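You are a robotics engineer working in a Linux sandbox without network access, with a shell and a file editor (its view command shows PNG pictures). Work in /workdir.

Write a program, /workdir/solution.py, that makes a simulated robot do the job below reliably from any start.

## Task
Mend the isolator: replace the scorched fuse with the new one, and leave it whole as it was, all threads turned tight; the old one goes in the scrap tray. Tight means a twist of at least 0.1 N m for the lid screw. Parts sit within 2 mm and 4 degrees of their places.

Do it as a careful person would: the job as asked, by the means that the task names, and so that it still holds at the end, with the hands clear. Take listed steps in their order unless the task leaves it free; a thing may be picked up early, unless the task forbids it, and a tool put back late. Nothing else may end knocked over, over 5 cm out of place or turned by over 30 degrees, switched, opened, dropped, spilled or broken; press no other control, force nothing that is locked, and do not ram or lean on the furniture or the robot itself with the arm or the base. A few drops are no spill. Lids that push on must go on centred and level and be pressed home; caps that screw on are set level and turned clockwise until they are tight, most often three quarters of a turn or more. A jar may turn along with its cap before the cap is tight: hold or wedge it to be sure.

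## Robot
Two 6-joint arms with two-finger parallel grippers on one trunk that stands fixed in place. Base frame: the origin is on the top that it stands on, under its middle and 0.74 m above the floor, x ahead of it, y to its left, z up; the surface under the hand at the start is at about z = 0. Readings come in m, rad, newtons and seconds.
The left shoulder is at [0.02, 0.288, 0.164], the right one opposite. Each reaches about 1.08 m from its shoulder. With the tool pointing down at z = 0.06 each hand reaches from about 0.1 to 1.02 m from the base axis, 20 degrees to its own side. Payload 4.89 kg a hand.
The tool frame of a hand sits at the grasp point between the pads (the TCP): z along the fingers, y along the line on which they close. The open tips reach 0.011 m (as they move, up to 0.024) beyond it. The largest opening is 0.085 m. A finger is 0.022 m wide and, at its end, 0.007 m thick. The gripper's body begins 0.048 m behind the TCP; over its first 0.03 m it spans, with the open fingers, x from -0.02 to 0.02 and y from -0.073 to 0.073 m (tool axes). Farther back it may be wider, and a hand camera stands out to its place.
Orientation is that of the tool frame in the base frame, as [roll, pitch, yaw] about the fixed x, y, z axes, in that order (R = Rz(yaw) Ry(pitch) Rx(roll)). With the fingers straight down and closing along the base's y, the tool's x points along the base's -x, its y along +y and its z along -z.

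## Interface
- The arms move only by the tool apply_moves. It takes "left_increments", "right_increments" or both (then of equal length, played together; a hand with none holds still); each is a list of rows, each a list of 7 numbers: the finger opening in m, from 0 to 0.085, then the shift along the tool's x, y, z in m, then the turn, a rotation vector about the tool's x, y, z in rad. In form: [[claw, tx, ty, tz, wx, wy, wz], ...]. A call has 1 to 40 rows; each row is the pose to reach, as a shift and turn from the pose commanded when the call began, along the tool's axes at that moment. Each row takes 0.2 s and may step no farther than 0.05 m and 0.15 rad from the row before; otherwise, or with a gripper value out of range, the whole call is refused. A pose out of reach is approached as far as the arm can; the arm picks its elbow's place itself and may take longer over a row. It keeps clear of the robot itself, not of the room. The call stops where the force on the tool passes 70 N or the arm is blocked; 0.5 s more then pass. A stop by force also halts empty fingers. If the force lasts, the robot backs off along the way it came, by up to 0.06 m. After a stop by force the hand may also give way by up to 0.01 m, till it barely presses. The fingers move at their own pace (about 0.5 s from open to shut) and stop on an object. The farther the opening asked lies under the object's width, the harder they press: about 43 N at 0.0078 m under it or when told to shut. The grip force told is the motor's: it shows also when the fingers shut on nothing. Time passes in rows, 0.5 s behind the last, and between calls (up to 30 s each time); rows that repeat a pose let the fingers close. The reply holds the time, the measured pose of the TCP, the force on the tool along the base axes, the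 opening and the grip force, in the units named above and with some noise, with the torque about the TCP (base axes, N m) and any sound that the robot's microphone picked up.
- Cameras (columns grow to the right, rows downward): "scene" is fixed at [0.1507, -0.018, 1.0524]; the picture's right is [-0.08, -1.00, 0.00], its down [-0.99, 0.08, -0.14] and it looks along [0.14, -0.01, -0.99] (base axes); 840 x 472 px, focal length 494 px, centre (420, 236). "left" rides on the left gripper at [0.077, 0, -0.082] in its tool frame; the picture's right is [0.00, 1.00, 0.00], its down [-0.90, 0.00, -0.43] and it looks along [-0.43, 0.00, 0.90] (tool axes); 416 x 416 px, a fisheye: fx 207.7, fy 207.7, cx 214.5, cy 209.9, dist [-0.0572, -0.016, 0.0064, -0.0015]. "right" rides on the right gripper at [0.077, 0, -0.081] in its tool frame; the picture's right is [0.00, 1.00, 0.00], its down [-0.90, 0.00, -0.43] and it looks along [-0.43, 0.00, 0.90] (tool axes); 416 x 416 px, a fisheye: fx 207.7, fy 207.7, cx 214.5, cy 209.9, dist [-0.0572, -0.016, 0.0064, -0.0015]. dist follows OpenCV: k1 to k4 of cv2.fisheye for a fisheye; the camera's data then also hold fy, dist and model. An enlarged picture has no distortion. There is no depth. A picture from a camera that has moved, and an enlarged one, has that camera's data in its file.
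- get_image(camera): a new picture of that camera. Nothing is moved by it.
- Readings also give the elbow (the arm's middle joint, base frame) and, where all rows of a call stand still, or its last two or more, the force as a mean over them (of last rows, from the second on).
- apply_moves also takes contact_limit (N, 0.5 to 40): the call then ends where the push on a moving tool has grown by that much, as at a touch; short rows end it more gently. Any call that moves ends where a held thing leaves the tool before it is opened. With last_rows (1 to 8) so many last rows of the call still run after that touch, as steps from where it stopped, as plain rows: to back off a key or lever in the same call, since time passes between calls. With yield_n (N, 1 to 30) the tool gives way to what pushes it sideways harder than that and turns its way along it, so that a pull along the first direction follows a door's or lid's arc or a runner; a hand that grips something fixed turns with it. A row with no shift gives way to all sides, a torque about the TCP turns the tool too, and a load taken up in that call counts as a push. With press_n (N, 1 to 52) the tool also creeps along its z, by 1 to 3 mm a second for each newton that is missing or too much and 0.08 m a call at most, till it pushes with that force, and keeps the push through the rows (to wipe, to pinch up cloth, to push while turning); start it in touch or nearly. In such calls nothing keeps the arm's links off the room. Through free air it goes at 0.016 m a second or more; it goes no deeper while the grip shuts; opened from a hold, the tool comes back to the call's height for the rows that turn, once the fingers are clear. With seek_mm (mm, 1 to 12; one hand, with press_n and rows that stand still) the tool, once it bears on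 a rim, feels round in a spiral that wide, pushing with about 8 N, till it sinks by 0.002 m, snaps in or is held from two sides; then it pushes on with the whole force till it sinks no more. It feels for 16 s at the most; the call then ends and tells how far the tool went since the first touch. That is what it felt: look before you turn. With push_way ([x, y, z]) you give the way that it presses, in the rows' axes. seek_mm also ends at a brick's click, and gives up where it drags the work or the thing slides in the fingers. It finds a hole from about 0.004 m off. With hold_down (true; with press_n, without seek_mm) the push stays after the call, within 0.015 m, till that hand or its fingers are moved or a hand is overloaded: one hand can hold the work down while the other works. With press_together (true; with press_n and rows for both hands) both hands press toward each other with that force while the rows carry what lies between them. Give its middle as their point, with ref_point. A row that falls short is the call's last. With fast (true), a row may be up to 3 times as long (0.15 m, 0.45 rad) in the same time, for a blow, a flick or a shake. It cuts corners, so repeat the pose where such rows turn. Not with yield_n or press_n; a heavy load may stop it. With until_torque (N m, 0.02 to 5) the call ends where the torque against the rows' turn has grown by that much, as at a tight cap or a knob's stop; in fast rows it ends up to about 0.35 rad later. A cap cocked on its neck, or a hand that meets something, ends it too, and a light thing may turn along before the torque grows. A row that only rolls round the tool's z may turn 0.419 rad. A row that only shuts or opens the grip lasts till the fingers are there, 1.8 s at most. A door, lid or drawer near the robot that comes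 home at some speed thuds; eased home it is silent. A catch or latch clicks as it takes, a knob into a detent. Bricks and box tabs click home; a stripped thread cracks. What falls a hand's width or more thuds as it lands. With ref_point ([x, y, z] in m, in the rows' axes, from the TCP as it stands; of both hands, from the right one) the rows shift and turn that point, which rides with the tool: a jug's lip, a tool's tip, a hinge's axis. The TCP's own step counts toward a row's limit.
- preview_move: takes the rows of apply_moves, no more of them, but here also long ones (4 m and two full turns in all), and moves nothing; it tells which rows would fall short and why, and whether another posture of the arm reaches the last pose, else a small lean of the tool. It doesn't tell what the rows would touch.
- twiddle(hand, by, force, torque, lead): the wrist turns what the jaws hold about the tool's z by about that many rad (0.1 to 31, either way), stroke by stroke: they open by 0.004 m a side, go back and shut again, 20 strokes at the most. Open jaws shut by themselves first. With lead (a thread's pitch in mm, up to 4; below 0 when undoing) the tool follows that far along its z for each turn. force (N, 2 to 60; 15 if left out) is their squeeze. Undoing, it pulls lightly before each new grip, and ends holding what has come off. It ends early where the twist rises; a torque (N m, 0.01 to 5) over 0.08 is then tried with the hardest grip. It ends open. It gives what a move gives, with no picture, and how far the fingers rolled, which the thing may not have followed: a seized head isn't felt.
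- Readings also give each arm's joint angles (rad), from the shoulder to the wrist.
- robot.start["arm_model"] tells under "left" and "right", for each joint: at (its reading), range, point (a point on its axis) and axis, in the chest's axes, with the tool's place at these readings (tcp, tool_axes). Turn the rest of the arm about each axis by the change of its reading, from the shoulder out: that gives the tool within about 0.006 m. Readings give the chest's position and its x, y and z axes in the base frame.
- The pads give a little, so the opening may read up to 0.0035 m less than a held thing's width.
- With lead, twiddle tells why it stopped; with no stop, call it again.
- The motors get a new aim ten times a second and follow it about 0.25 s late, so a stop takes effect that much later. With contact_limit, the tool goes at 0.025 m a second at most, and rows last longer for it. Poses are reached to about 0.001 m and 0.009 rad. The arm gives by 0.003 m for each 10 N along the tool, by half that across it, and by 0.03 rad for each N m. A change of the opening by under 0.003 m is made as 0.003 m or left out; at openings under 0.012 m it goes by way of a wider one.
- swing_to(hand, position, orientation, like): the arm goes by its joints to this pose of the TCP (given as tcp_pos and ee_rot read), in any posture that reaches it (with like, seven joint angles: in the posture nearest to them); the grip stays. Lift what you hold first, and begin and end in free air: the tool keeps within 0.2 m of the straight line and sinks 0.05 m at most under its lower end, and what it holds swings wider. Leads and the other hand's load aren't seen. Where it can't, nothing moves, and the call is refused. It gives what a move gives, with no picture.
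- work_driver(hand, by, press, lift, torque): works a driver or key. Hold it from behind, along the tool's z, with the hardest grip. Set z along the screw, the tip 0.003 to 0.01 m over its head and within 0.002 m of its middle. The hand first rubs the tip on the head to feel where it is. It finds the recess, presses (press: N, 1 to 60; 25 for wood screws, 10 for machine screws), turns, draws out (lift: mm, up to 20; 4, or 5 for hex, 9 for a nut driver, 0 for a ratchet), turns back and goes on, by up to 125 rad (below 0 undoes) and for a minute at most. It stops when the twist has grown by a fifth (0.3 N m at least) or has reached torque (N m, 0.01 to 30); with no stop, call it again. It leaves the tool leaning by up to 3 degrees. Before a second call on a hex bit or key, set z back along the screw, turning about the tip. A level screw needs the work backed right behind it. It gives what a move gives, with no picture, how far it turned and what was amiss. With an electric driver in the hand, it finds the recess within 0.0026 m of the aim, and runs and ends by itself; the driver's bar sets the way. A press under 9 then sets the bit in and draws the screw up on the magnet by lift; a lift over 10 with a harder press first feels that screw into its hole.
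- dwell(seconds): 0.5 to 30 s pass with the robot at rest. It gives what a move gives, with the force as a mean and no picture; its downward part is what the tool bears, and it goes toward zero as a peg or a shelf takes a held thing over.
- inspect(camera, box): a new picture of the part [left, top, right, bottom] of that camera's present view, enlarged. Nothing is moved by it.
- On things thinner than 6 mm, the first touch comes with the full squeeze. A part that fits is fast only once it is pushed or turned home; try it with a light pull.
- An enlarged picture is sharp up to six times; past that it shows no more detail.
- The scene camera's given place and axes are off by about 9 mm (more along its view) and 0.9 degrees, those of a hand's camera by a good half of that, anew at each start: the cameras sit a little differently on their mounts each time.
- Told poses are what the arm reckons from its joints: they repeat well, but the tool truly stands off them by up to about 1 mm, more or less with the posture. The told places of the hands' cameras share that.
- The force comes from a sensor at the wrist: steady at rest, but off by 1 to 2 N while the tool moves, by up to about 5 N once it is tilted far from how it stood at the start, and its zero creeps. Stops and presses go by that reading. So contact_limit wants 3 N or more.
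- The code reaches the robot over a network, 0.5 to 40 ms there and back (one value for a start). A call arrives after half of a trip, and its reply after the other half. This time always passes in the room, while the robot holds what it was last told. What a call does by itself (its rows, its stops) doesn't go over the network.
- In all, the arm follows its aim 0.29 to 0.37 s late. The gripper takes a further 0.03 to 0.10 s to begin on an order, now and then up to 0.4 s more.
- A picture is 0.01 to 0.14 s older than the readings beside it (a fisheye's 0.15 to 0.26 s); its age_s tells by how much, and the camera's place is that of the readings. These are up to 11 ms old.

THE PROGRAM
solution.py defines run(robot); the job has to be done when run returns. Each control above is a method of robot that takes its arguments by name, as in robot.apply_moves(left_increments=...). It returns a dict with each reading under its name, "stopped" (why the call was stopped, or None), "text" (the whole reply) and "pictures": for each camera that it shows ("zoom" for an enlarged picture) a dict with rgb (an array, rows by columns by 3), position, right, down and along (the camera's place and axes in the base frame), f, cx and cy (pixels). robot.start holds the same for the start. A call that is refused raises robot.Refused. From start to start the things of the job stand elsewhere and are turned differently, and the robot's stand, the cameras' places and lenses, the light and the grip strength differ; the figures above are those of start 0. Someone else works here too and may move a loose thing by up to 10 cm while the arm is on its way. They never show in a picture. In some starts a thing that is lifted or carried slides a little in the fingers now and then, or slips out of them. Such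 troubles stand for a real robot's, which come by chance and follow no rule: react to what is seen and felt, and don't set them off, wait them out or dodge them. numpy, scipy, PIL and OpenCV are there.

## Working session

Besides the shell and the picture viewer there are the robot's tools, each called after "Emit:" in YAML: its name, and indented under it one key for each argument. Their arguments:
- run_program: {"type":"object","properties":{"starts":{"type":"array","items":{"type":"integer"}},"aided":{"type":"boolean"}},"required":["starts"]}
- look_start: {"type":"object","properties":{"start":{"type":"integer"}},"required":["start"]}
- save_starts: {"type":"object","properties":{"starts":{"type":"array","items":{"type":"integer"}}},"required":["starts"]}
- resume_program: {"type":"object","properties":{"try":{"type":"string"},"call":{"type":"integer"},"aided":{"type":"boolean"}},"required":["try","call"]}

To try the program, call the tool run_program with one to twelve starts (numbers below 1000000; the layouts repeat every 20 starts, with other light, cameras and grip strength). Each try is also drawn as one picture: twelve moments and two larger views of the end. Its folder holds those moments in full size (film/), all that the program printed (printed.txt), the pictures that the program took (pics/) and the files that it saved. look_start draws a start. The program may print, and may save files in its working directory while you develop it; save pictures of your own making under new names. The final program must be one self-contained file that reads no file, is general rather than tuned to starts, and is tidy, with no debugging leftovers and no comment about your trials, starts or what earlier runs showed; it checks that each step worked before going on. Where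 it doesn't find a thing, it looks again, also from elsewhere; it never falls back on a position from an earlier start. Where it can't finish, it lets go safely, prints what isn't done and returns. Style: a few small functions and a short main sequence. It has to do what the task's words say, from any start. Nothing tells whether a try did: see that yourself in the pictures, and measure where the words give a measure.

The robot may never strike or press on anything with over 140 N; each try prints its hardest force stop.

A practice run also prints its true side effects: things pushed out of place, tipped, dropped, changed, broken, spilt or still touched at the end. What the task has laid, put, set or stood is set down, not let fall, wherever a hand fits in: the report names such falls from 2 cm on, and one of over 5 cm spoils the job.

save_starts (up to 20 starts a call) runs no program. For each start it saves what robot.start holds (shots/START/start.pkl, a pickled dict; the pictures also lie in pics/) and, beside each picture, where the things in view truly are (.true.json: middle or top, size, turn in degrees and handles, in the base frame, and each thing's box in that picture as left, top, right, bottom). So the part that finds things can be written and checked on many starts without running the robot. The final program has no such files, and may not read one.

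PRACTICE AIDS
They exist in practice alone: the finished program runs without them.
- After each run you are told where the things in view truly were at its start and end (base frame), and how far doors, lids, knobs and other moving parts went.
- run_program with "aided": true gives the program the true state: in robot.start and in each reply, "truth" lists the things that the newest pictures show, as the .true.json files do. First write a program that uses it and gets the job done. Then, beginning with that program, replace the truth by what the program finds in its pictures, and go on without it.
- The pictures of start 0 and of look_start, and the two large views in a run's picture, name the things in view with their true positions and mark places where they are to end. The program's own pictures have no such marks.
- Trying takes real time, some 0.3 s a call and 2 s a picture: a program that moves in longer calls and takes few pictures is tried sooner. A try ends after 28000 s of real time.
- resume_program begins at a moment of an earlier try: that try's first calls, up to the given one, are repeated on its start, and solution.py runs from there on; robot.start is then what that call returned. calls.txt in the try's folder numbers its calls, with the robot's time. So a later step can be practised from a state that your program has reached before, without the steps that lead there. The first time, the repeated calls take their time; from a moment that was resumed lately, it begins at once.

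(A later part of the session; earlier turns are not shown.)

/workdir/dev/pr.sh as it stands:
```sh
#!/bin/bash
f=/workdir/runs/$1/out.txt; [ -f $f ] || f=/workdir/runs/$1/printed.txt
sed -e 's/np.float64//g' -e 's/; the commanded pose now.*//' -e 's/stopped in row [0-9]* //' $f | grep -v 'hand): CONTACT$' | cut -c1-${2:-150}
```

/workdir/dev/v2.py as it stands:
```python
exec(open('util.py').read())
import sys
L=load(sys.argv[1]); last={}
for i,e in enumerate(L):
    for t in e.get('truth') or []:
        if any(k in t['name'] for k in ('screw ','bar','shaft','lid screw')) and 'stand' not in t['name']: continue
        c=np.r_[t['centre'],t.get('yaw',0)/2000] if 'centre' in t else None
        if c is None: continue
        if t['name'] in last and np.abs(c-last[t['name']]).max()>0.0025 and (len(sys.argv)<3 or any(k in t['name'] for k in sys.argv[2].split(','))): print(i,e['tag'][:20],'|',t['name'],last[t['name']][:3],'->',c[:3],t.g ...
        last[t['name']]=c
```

Emit:
run_program:
  starts: [1,2,3,4,5,6,7,8]
  aided: true

```text
start 1: the program ran to its end; ended at 380 s after 231 calls; force stops 0; side effects: none; picture: runs/030_start1/film.png
truly, at the start (base frame, m): isolator middle [0.201, -0.115, 0.026], turned -149.0 degrees; isolator lid middle [0.205, -0.12, 0.059], turned -149.0 degrees; new fuse middle [0.45, -0.232, 0.011], turned 31.0 degrees; lid screw middle [0.28, -0.075, 0.049], turned -149.0 degrees; lid screw middle [0.129, -0.166, 0.049], turned -149.0 degrees; orange service plug middle [0.164, -0.145, 0.057], turned -149.0 degrees; scrap top [0.32, 0.135, 0.004], turned -88.0 degrees; leaflet middle [0.645, -0.05, 0.133], turned -90.0 degrees; electric cross screwdriver middle [0.219, -0.465, 0.159], turned -105.0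 degrees; way bar (green end pushed in: it drives in; red: o middle [0.215, -0.464, 0.108], slid to 0.005 (shut -0.005, open 0.005); tool block middle [0.22, -0.465, 0.035], turned -105.0 degrees; fuse rest middle [0.35, -0.305, 0.009], turned -87.0 degrees; screw stand middle [0.265, -0.305, 0.009], turned -92.0 degrees; return tags bin middle [0.695, 0.41, 0.04], turned -88.0 degrees; scrap tray middle [0.32, 0.135, 0.011], turned -88.0 degrees
truly, at the end (base frame, m): isolator middle [0.201, -0.115, 0.026], turned -149.0 degrees; yellow fuse guard middle [0.431, -0.049, 0.007], turned -115.0 degrees; isolator lid middle [0.469, -0.41, 0.013], turned -115.0 degrees; new fuse middle [0.45, -0.232, 0.011], turned 31.0 degrees; lid screw middle [0.506, -0.329, 0.011], turned -179.0 degrees; lid screw middle [0.433, -0.489, 0.011], turned 85.0 degrees; orange service plug middle [0.35, -0.19, 0.027], turned -115.0 degrees; scorched fuse middle [0.319, 0.135, 0.015], turned -88.0 degrees; scrap top [0.32, 0.135, 0.004], turned -88.0 degrees; fuse rest middle [0.35, -0.305, 0.009], turned -87.0 degrees; screw stand middle [0.265, -0.305, 0.009], turned -92.0 degrees; leaflet middle [0.645, -0.05, 0.133], turned -90.0 degrees; electric cross screwdriver middle [0.221, -0.465, 0.159], turned -106.0 degrees; tool block middle [0.22, -0.465, 0.035], turned -105.0 degrees; scrap tray middle [0.32, 0.135, 0.011], turned -88.0 degrees
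truly, parts that move: way bar (green end pushed in: it drives in; red: o slides from -5 (shut) to 5 (open) mm: 5 at the start, -5 to 5 on the way, -5 at the end; electric cross screwdriver shaft turns from 0 (shut) to 360 (open) degrees: -0 at the start, -0 to 6392.1 on the way, 6392.1 at the end
['== press the new fuse in 218 360'] ['!! tight -1.002 -1.002 [ 0.4507 -0.2313  0.1365]'] <run_path>.Failed: the way is blocked

start 2: the program ran to its end; ended at 619 s after 384 calls; force stops 0; side effects: none; picture: runs/030_start2/film.png
truly, at the start (base frame, m): isolator middle [0.216, -0.123, 0.026], turned -88.0 degrees; isolator lid middle [0.222, -0.123, 0.059], turned -88.0 degrees; new fuse middle [0.354, -0.157, 0.011], turned 90.0 degrees; lid screw middle [0.219, -0.035, 0.049], turned -88.0 degrees; lid screw middle [0.226, -0.211, 0.049], turned -88.0 degrees; orange service plug middle [0.224, -0.171, 0.057], turned -88.0 degrees; scrap top [0.32, 0.135, 0.004], turned -88.0 degrees; electric cross screwdriver middle [0.327, -0.441, 0.159], turned -98.0 degrees; leaflet middle [0.541, -0.096, 0.133], turned -102.0 degrees; way bar (green end pushed in: it drives in; red: o middle [0.323, -0.44, 0.108], slid to 0.005 (shut -0.005, open 0.005); electric cross screwdriver shaft middle [0.328, -0.441, 0.055], turned to -0.0 degrees (shut 0.0, open 360.0); tool block middle [0.328, -0.441, 0.035], turned -98.0 degrees; fuse rest middle [0.35, -0.305, 0.009], turned -87.0 degrees; scrap tray middle [0.32, 0.135, 0.011], turned -88.0 degrees; screw stand middle [0.265, -0.305, 0.009], turned -92.0 degrees
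truly, at the end (base frame, m): isolator middle [0.215, -0.125, 0.026], turned -88.0 degrees; isolator lid middle [0.222, -0.124, 0.059], turned -88.0 degrees; new fuse middle [0.221, -0.094, 0.027], turned 92.0 degrees; lid screw middle [0.219, -0.036, 0.049], turned 59.0 degrees; lid screw middle [0.224, -0.212, 0.049], turned -180.0 degrees; orange service plug middle [0.223, -0.172, 0.057], turned -88.0 degrees; scorched fuse middle [0.321, 0.136, 0.015], turned -88.0 degrees; scrap top [0.32, 0.135, 0.004], turned -88.0 degrees; electric cross screwdriver middle [0.329, -0.444, 0.159], turned -98.0 degrees; way bar (green end pushed in: it drives in; red: o middle [0.324, -0.442, 0.109], slid to 0.005 (shut -0.005, open 0.005); electric cross screwdriver shaft middle [0.329, -0.441, 0.055], turned to 1422.9 degrees (shut 0.0, open 360.0); tool block middle [0.328, -0.441, 0.035], turned -98.0 degrees; fuse rest middle [0.35, -0.305, 0.009], turned -87.0 degrees; screw stand middle [0.265, -0.305, 0.009], turned -92.0 degrees; leaflet middle [0.541, -0.096, 0.133], turned -102.0 degrees
truly, parts that move: way bar (green end pushed in: it drives in; red: o slides from -5 (shut) to 5 (open) mm: 5 at the start, -5 to 5 on the way, 5 at the end; electric cross screwdriver shaft turns from 0 (shut) to 360 (open) degrees: -0 at the start, -105.2 to 4594.2 on the way, 1422.9 at the end
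['== done 384 619'] ['!! short [-0.5891  0.381  -4.9   ]'] == done 384 619

start 3: the program ran to its end; ended at 379 s after 234 calls; force stops 0; side effects: none; picture: runs/030_start3/film.png
truly, at the start (base frame, m): isolator middle [0.307, -0.067, 0.026], turned -79.0 degrees; isolator lid middle [0.314, -0.066, 0.059], turned -79.0 degrees; new fuse middle [0.447, -0.357, 0.011], turned 90.0 degrees; lid screw middle [0.298, 0.021, 0.049], turned -79.0 degrees; lid screw middle [0.33, -0.152, 0.049], turned -79.0 degrees; orange service plug middle [0.323, -0.113, 0.057], turned -79.0 degrees; scrap top [0.37, 0.185, 0.004], turned -88.0 degrees; leaflet middle [0.663, 0.014, 0.133], turned -93.0 degrees; scrap tray middle [0.37, 0.185, 0.011], turned -88.0 degrees; fuse rest middle [0.4, -0.255, 0.009], turned -87.0 degrees; electric cross screwdriver middle [0.29, -0.429, 0.159], turned -119.0 degrees; return tags bin middle [0.745, 0.46, 0.04], turned -88.0 degrees; way bar (green end pushed in: it drives in; red: o middle [0.286, -0.427, 0.108], slid to 0.005 (shut -0.005, open 0.005); screw stand middle [0.315, -0.255, 0.009], turned -92.0 degrees; electric cross screwdriver shaft middle [0.291, -0.429, 0.055], turned to -0.0 degrees (shut 0.0, open 360.0); tool block middle [0.291, -0.429, 0.035], turned -119.0 degrees
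truly, at the end (base frame, m): isolator middle [0.307, -0.067, 0.026], turned -79.0 degrees; yellow fuse guard middle [0.21, 0.151, 0.007], turned -80.0 degrees; isolator lid middle [0.15, -0.15, 0.013], turned -80.0 degrees; new fuse middle [0.447, -0.357, 0.011], turned 90.0 degrees; lid screw middle [0.134, -0.064, 0.011], turned 123.0 degrees; lid screw middle [0.166, -0.237, 0.011], turned -156.0 degrees; orange service plug middle [0.449, -0.05, 0.027], turned -80.0 degrees; scorched fuse middle [0.37, 0.187, 0.015], turned -88.0 degrees; scrap top [0.37, 0.185, 0.004], turned -88.0 degrees; fuse rest middle [0.4, -0.255, 0.009], turned -87.0 degrees; way bar (green end pushed in: it drives in; red: o middle [0.294, -0.431, 0.109], slid to -0.005 (shut -0.005, open 0.005); electric cross screwdriver shaft middle [0.292, -0.428, 0.055], turned to 6371.2 degrees (shut 0.0, open 360.0); tool block middle [0.292, -0.428, 0.035], turned -117.0 degrees; electric cross screwdriver middle [0.291, -0.425, 0.159], turned -153.0 degrees; screw stand middle [0.315, -0.255, 0.009], turned -92.0 degrees; leaflet middle [0.663, 0.014, 0.133], turned -93.0 degrees
truly, parts that move: way bar (green end pushed in: it drives in; red: o slides from -5 (shut) to 5 (open) mm: 5 at the start, -5 to 5 on the way, -5 at the end; electric cross screwdriver shaft turns from 0 (shut) to 360 (open) degrees: -0 at the start, -0 to 6371.2 on the way, 6371.2 at the end
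['== press the new fuse in 199 331'] [] <run_path>.Failed: the new fuse could not be gripped

start 4: the program ran to its end; ended at 111 s after 59 calls; force stops 0; side effects: none; picture: runs/030_start4/film.png
truly, at the start (base frame, m): isolator middle [0.17, -0.165, 0.026], turned -103.0 degrees; isolator lid middle [0.176, -0.167, 0.059], turned -103.0 degrees; new fuse middle [0.372, -0.278, 0.011], turned -36.0 degrees; lid screw middle [0.157, -0.253, 0.049], turned -103.0 degrees; orange service plug middle [0.165, -0.214, 0.057], turned -103.0 degrees; scrap top [0.32, 0.085, 0.004], turned -88.0 degrees; leaflet middle [0.615, -0.08, 0.133], turned -93.0 degrees; electric cross screwdriver middle [0.205, -0.509, 0.159], turned -89.0 degrees; way bar (green end pushed in: it drives in; red: o middle [0.2, -0.509, 0.108], slid to 0.005 (shut -0.005, open 0.005); fuse rest middle [0.35, -0.355, 0.009], turned -87.0 degrees; electric cross screwdriver shaft middle [0.205, -0.509, 0.055], turned to -0.0 degrees (shut 0.0, open 360.0); tool block middle [0.206, -0.509, 0.035], turned -89.0 degrees; screw stand middle [0.265, -0.355, 0.009], turned -92.0 degrees; scrap tray middle [0.32, 0.085, 0.011], turned -88.0 degrees
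truly, at the end (base frame, m): isolator middle [0.17, -0.165, 0.026], turned -103.0 degrees; isolator lid middle [0.176, -0.167, 0.059], turned -103.0 degrees; new fuse middle [0.372, -0.278, 0.011], turned -36.0 degrees; orange service plug middle [0.309, -0.19, 0.027], turned -102.0 degrees; scrap top [0.32, 0.085, 0.004], turned -88.0 degrees; fuse rest middle [0.35, -0.355, 0.009], turned -87.0 degrees; screw stand middle [0.265, -0.355, 0.009], turned -92.0 degrees; scrap tray middle [0.32, 0.085, 0.011], turned -88.0 degrees; leaflet middle [0.615, -0.08, 0.133], turned -93.0 degrees; way bar (green end pushed in: it drives in; red: o middle [0.2, -0.509, 0.108], slid to 0.005 (shut -0.005, open 0.005); electric cross screwdriver middle [0.205, -0.509, 0.159], turned -89.0 degrees; electric cross screwdriver shaft middle [0.205, -0.509, 0.055], turned to -0.0 degrees (shut 0.0, open 360.0); tool block middle [0.206, -0.509, 0.035], turned -89.0 degrees
truly, parts that move: way bar (green end pushed in: it drives in; red: o slides from -5 (shut) to 5 (open) mm: 5 at the start, 5 to 5 on the way, 5 at the end; electric cross screwdriver shaft turns from 0 (shut) to 360 (open) degrees: -0 at the start, -0 to -0 on the way, -0 at the end
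['== undo the lid screws 59 111'] [] <run_path>.Failed: a place is out of reach

start 5: the program ran to its end; ended at 93 s after 47 calls; force stops 0; side effects: none; picture: runs/030_start5/film.png
truly, at the start (base frame, m): isolator middle [0.353, -0.095, 0.026], turned -56.0 degrees; isolator lid middle [0.358, -0.092, 0.059], turned -56.0 degrees; new fuse middle [0.155, -0.167, 0.011], turned -105.0 degrees; lid screw middle [0.309, -0.019, 0.049], turned -56.0 degrees; lid screw middle [0.407, -0.165, 0.049], turned -56.0 degrees; orange service plug middle [0.385, -0.131, 0.057], turned -56.0 degrees; scrap top [0.32, 0.135, 0.004], turned -88.0 degrees; electric cross screwdriver middle [0.325, -0.479, 0.159], turned -93.0 degrees; leaflet middle [0.624, -0.009, 0.133], turned -96.0 degrees; way bar (green end pushed in: it drives in; red: o middle [0.321, -0.479, 0.108], slid to 0.005 (shut -0.005, open 0.005); electric cross screwdriver shaft middle [0.326, -0.479, 0.055], turned to -0.0 degrees (shut 0.0, open 360.0); fuse rest middle [0.35, -0.305, 0.009], turned -87.0 degrees; tool block middle [0.326, -0.479, 0.035], turned -93.0 degrees; return tags bin middle [0.695, 0.41, 0.04], turned -88.0 degrees; scrap tray middle [0.32, 0.135, 0.011], turned -88.0 degrees; screw stand middle [0.265, -0.305, 0.009], turned -92.0 degrees
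truly, at the end (base frame, m): isolator middle [0.352, -0.095, 0.026], turned -56.0 degrees; isolator lid middle [0.358, -0.092, 0.059], turned -56.0 degrees; new fuse middle [0.155, -0.167, 0.011], turned -105.0 degrees; lid screw middle [0.309, -0.019, 0.049], turned -56.0 degrees; lid screw middle [0.407, -0.165, 0.049], turned -56.0 degrees; orange service plug middle [0.38, -0.134, 0.069], turned -56.0 degrees; scrap top [0.32, 0.135, 0.004], turned -88.0 degrees; fuse rest middle [0.35, -0.305, 0.009], turned -87.0 degrees; screw stand middle [0.265, -0.305, 0.009], turned -92.0 degrees; leaflet middle [0.624, -0.009, 0.133], turned -96.0 degrees; scrap tray middle [0.32, 0.135, 0.011], turned -88.0 degrees; tool block middle [0.326, -0.479, 0.035], turned -93.0 degrees
truly, parts that move: way bar (green end pushed in: it drives in; red: o slides from -5 (shut) to 5 (open) mm: 5 at the start, 5 to 5 on the way, 5 at the end; electric cross screwdriver shaft turns from 0 (shut) to 360 (open) degrees: -0 at the start, -0 to -0 on the way, -0 at the end
['== pull the plug 25 50'] [] <run_path>.Lost: the plug slipped out of the fingers

start 6: the program ran to its end; ended at 294 s after 174 calls; force stops 0; side effects: wj guard is still touched; picture: runs/030_start6/film.png
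truly, at the start (base frame, m): isolator middle [0.154, -0.144, 0.026], turned -102.0 degrees; isolator lid middle [0.16, -0.145, 0.059], turned -102.0 degrees; new fuse middle [0.385, -0.212, 0.011], turned -149.0 degrees; lid screw middle [0.179, -0.059, 0.049], turned -102.0 degrees; lid screw middle [0.141, -0.231, 0.049], turned -102.0 degrees; orange service plug middle [0.15, -0.192, 0.057], turned -102.0 degrees; scrap top [0.27, 0.085, 0.004], turned -88.0 degrees; electric cross screwdriver middle [0.31, -0.48, 0.159], turned -72.0 degrees; way bar (green end pushed in: it drives in; red: o middle [0.306, -0.481, 0.108], slid to 0.005 (shut -0.005, open 0.005); leaflet middle [0.594, -0.159, 0.133], turned -91.0 degrees; electric cross screwdriver shaft middle [0.311, -0.48, 0.055], turned to -0.0 degrees (shut 0.0, open 360.0); scrap tray middle [0.27, 0.085, 0.011], turned -88.0 degrees; tool block middle [0.311, -0.48, 0.035], turned -72.0 degrees; fuse rest middle [0.3, -0.355, 0.009], turned -87.0 degrees
truly, at the end (base frame, m): isolator middle [0.153, -0.144, 0.026], turned -102.0 degrees; yellow fuse guard middle [0.463, -0.412, 0.28], turned -153.0 degrees; isolator lid middle [0.41, 0.01, 0.013], turned -103.0 degrees; new fuse middle [0.385, -0.212, 0.011], turned -149.0 degrees; lid screw middle [0.429, 0.095, 0.011], turned 136.0 degrees; lid screw middle [0.391, -0.076, 0.011], turned -135.0 degrees; orange service plug middle [0.29, -0.17, 0.027], turned -102.0 degrees; scorched fuse middle [0.166, -0.116, 0.028], turned -102.0 degrees; scrap top [0.27, 0.085, 0.004], turned -88.0 degrees; electric cross screwdriver middle [0.312, -0.48, 0.159], turned -72.0 degrees; way bar (green end pushed in: it drives in; red: o middle [0.317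, -0.478, 0.108], slid to -0.005 (shut -0.005, open 0.005); electric cross screwdriver shaft middle [0.311, -0.479, 0.055], turned to 4952.2 degrees (shut 0.0, open 360.0); tool block middle [0.311, -0.479, 0.035], turned -72.0 degrees; fuse rest middle [0.3, -0.355, 0.009], turned -87.0 degrees; leaflet middle [0.594, -0.159, 0.133], turned -91.0 degrees; screw stand middle [0.215, -0.355, 0.009], turned -92.0 degrees
truly, parts that move: way bar (green end pushed in: it drives in; red: o slides from -5 (shut) to 5 (open) mm: 5 at the start, -5 to 5 on the way, -5 at the end; electric cross screwdriver shaft turns from 0 (shut) to 360 (open) degrees: -0 at the start, -0 to 4952.2 on the way, 4952.2 at the end
['== take the guard off 151 254'] [] Refused: row 15 steps farther than a row can; nothing moved

start 7: the program ran to its end; ended at 554 s after 356 calls; force stops 0; side effects: none; picture: runs/030_start7/film.png
truly, at the start (base frame, m): isolator middle [0.308, -0.137, 0.026], turned -19.0 degrees; isolator lid middle [0.31, -0.131, 0.059], turned -19.0 degrees; new fuse middle [0.411, -0.443, 0.011], turned -136.0 degrees; lid screw middle [0.227, -0.102, 0.049], turned -19.0 degrees; lid screw middle [0.393, -0.16, 0.049], turned -19.0 degrees; orange service plug middle [0.355, -0.146, 0.057], turned -19.0 degrees; scrap top [0.37, 0.135, 0.004], turned -88.0 degrees; electric cross screwdriver middle [0.306, -0.442, 0.159], turned -73.0 degrees; leaflet middle [0.655, -0.124, 0.133], turned -91.0 degrees; scrap tray middle [0.37, 0.135, 0.011], turned -88.0 degrees; electric cross screwdriver shaft middle [0.307, -0.442, 0.055], turned to -0.0 degrees (shut 0.0, open 360.0); fuse rest middle [0.4, -0.305, 0.009], turned -87.0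 degrees; tool block middle [0.307, -0.442, 0.035], turned -73.0 degrees
truly, at the end (base frame, m): isolator middle [0.307, -0.136, 0.026], turned -20.0 degrees; isolator lid middle [0.309, -0.13, 0.059], turned -20.0 degrees; new fuse middle [0.282, -0.12, 0.027], turned 160.0 degrees; lid screw middle [0.227, -0.1, 0.049], turned -73.0 degrees; lid screw middle [0.392, -0.161, 0.049], turned -86.0 degrees; orange service plug middle [0.355, -0.147, 0.057], turned -20.0 degrees; scorched fuse middle [0.37, 0.136, 0.015], turned -88.0 degrees; scrap top [0.37, 0.135, 0.004], turned -88.0 degrees; electric cross screwdriver middle [0.306, -0.44, 0.159], turned -73.0 degrees; way bar (green end pushed in: it drives in; red: o middle [0.301, -0.442, 0.109], slid to 0.005 (shut -0.005, open 0.005); fuse rest middle [0.4, -0.305, 0.009], turned -87.0 degrees; tool block middle [0.307, -0.442, 0.035], turned -73.0 degrees; screw stand middle [0.315, -0.305, 0.009], turned -92.0 degrees; leaflet middle [0.655, -0.124, 0.133], turned -91.0 degrees
truly, parts that move: electric cross screwdriver shaft turns from 0 (shut) to 360 (open) degrees: -0 at the start, -0 to 6287.5 on the way, 3098 at the end; way bar (green end pushed in: it drives in; red: o slides from -5 (shut) to 5 (open) mm: 5 at the start, -5 to 5 on the way, 5 at the end
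['== done 356 554'] [] == done 356 554

start 8: the program ran to its end; ended at 633 s after 380 calls; force stops 0; side effects: none; picture: runs/030_start8/film.png
truly, at the start (base frame, m): isolator middle [0.163, -0.173, 0.026], turned -152.0 degrees; isolator lid middle [0.166, -0.178, 0.059], turned -152.0 degrees; new fuse middle [0.347, -0.125, 0.011], turned 67.0 degrees; lid screw middle [0.243, -0.136, 0.049], turned -152.0 degrees; lid screw middle [0.088, -0.22, 0.049], turned -152.0 degrees; orange service plug middle [0.123, -0.201, 0.057], turned -152.0 degrees; scrap top [0.37, 0.085, 0.004], turned -88.0 degrees; electric cross screwdriver middle [0.364, -0.539, 0.159], turned -110.0 degrees; way bar (green end pushed in: it drives in; red: o middle [0.359, -0.537, 0.108], slid to 0.005 (shut -0.005, open 0.005); electric cross screwdriver shaft middle [0.365, -0.539, 0.055], turned to -0.0 degrees (shut 0.0, open 360.0); tool block middle [0.365, -0.539, 0.035], turned -110.0 degrees; fuse rest middle [0.4, -0.355, 0.009], turned -87.0 degrees; scrap tray middle [0.37, 0.085, 0.011], turned -88.0 degrees; screw stand middle [0.315, -0.355, 0.009], turned -92.0 degrees; leaflet middle [0.7, -0.155, 0.133], turned -92.0 degrees
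truly, at the end (base frame, m): isolator middle [0.162, -0.172, 0.026], turned -152.0 degrees; isolator lid middle [0.165, -0.178, 0.059], turned -152.0 degrees; new fuse middle [0.192, -0.164, 0.027], turned -152.0 degrees; lid screw middle [0.243, -0.137, 0.049], turned -138.0 degrees; lid screw middle [0.087, -0.219, 0.049], turned -119.0 degrees; orange service plug middle [0.123, -0.2, 0.057], turned -152.0 degrees; scorched fuse middle [0.371, 0.085, 0.015], turned -177.0 degrees; scrap top [0.37, 0.085, 0.004], turned -88.0 degrees; electric cross screwdriver middle [0.364, -0.536, 0.159], turned -109.0 degrees; way bar (green end pushed in: it drives in; red: o middle [0.359, -0.536, 0.108], slid to 0.005 (shut -0.005, open 0.005); fuse rest middle [0.4, -0.355, 0.009], turned -87.0 degrees; screw stand middle [0.315, -0.355, 0.009], turned -92.0 degrees; electric cross screwdriver shaft middle [0.364, -0.539, 0.055], turned to 1861.3 degrees (shut 0.0, open 360.0); tool block middle [0.364, -0.539, 0.035], turned -110.0 degrees
truly, parts that move: way bar (green end pushed in: it drives in; red: o slides from -5 (shut) to 5 (open) mm: 5 at the start, -5 to 5 on the way, 5 at the end; electric cross screwdriver shaft turns from 0 (shut) to 360 (open) degrees: -0 at the start, -90.7 to 4977.6 on the way, 1861.3 at the end
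['== done 380 634'] ['!! tight 0.005 0.02 [0.2057 0.1615 0.0954]', '!! tight 0.004 0.02 [0.2055 0.1611 0.145 ]'] == done 380 634
```

```bash
cd /workdir/dev; for s in 1 3 5; do echo "--- $s"; ./pr.sh 030_start$s | grep -v '^  File\|^    [a-z~^ ]' | tail -$((s==3?22:9)); done; python3 v2.py 030_start3 electric,block,'new fuse' | tail -5; ./pr.sh 030_start4 | grep spot
```

```text
--- 1
   [224 t373] right hand out of reach, approached as far as the arm can: row 2 (row 2: joint 6 at its end (1 is at the shoulder); short by 0.003 m and
   [225 t374] right hand out of reach, approached as far as the arm can: row 1 (row 1: joint 6 at its end (1 is at the shoulder); short by 0.003 m and
   [226 t374] right hand out of reach, approached as far as the arm can: row 1 (row 1: joint 6 at its end (1 is at the shoulder); short by 0.003 m and
   [227 t375] right hand out of reach, approached as far as the arm can: row 1 (row 1: joint 6 at its end (1 is at the shoulder); short by 0.003 m and
   [228 t376] right hand out of reach, approached as far as the arm can: row 1 (row 1: joint 6 at its end (1 is at the shoulder); short by 0.004 m and
grasp        [229 t378] r p[ 0.45   -0.2261  0.0719] F[-0.2 -0.8  0.2] M[ 0.13 -0.06 -0.01] gap 0.0
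!! tight -1.002 -1.002 [ 0.4507 -0.2313  0.1365]
Traceback (most recent call last):
<run_path>.Failed: the way is blocked
--- 3
   [215 t355] hardest press of base, trunk or arm so far: 98 N | stops so far: 1
   [216 t356] hardest press of base, trunk or arm so far: 98 N | stops so far: 1
   [217 t358] the right forearm leant on something, up to 81 N | hardest press of base, trunk or arm so far: 98 N | stops so far: 2 | (right hand): th
   [218 t360] the right forearm leant on something, up to 15 N | hardest press of base, trunk or arm so far: 98 N | stops so far: 2
   [219 t361] hardest press of base, trunk or arm so far: 98 N | stops so far: 2
   sight new fuse [-0.0712  0.0132] [0.07 0.67 0.9 ]
   [221 t362] hardest press of base, trunk or arm so far: 98 N | stops so far: 2
   [222 t364] hardest press of base, trunk or arm so far: 98 N | stops so far: 2
   [223 t365] hardest press of base, trunk or arm so far: 98 N | stops so far: 2
   [224 t366] hardest press of base, trunk or arm so far: 98 N | stops so far: 2
   [225 t369] the right forearm leant on something, up to 75 N | hardest press of base, trunk or arm so far: 98 N | stops so far: 3 | (right hand): th
   [226 t370] hardest press of base, trunk or arm so far: 98 N | stops so far: 3
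   [227 t372] hardest press of base, trunk or arm so far: 98 N | stops so far: 3
   sight new fuse [0.2091 0.1811] [-0.01  0.67  0.93]
   [229 t373] hardest press of base, trunk or arm so far: 98 N | stops so far: 3
   [230 t374] hardest press of base, trunk or arm so far: 98 N | stops so far: 3
   [231 t375] hardest press of base, trunk or arm so far: 98 N | stops so far: 3
   [232 t376] hardest press of base, trunk or arm so far: 98 N | stops so far: 3
   [233 t378] the right forearm leant on something, up to 75 N | hardest press of base, trunk or arm so far: 98 N | stops so far: 4 | (right hand): th
   [234 t379] the right forearm leant on something, up to 6 N | hardest press of base, trunk or arm so far: 98 N | stops so far: 4
Traceback (most recent call last):
<run_path>.Failed: the new fuse could not be gripped
--- 5
   sight lid [-0.0539 -0.0043] [-0.01  0.71  0.78]
grasp        [33 t65] r p[ 0.3848 -0.1314  0.0875] F[ 1.1 -2.2  1.3] M[-0.02 -0.03  0.01] gap 0.0161
   bias plug [-0.4607  0.1813  0.1832] 0.61
hold touch   [40 t78] l p[ 0.3343 -0.0568  0.0977] F[-0.5  0.2  1.7] M[ 0.04 -0.01  0.07] gap 0.0
    [-0.4119  0.5563  2.8919]
   [42 t82] heard: pop
   [47 t93] (right hand): the held thing left the tool
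Traceback (most recent call last):
<run_path>.Lost: the plug slipped out of the fingers
24 undo the lid screws | electric cross screwdriver [0.3   0.007 0.215] -> [ 0.296 -0.416  0.253] -122.0 0 hand [ 0.2975 -0.4152  0.2935]
26 undo the lid screws | electric cross screwdriver [ 0.296 -0.416  0.253] -> [ 0.3   -0.412  0.229] -119.0 0 hand [ 0.3013 -0.4109  0.2701]
28 take the lid off | electric cross screwdriver [ 0.3   -0.412  0.229] -> [ 0.292 -0.428  0.159] -119.0 1 hand [ 0.3164 -0.0764  0.1918]
40 press the new fuse i | electric cross screwdriver [ 0.292 -0.428  0.159] -> [ 0.29  -0.425  0.159] -144.0 2 hand [ 0.4479 -0.3581  0.1362]
42 press the new fuse i | electric cross screwdriver [ 0.29  -0.425  0.159] -> [ 0.291 -0.425  0.159] -155.0 2 hand [ 0.4469 -0.3586  0.1369]
   spot lid (array([ 0.1776, -0.1686,  0.046 ]), (-103.00000000000004)) 0.8071548799997592
   spot screwdriver in its block (array([ 0.203, -0.51 ,  0.   ]), (95.49999999999999)) 0.8716685517478753
   spot screwdriver in its block (array([ 0.203, -0.512,  0.   ]), (95.49999999999999)) 0.8662782591009061
   spot scrap tray (array([0.316, 0.082, 0.   ]), (93.49999999999999)) 0.9624999761581421
   spot new fuse (array([ 0.3712, -0.2807,  0.    ]), (145.99999999999997)) 0.9044336027986241
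```

```bash
cd /workdir/dev; cat > ends.py <<'E'
import cv2,sys,numpy as np
ims=[cv2.imread(f'/workdir/runs/{r}/film.png')[600:1000] for r in sys.argv[1:]]
cv2.imwrite('/tmp/a.png',np.vstack(ims))
E
python3 ends.py 030_start3 030_start5
```

```text
(no output)
```

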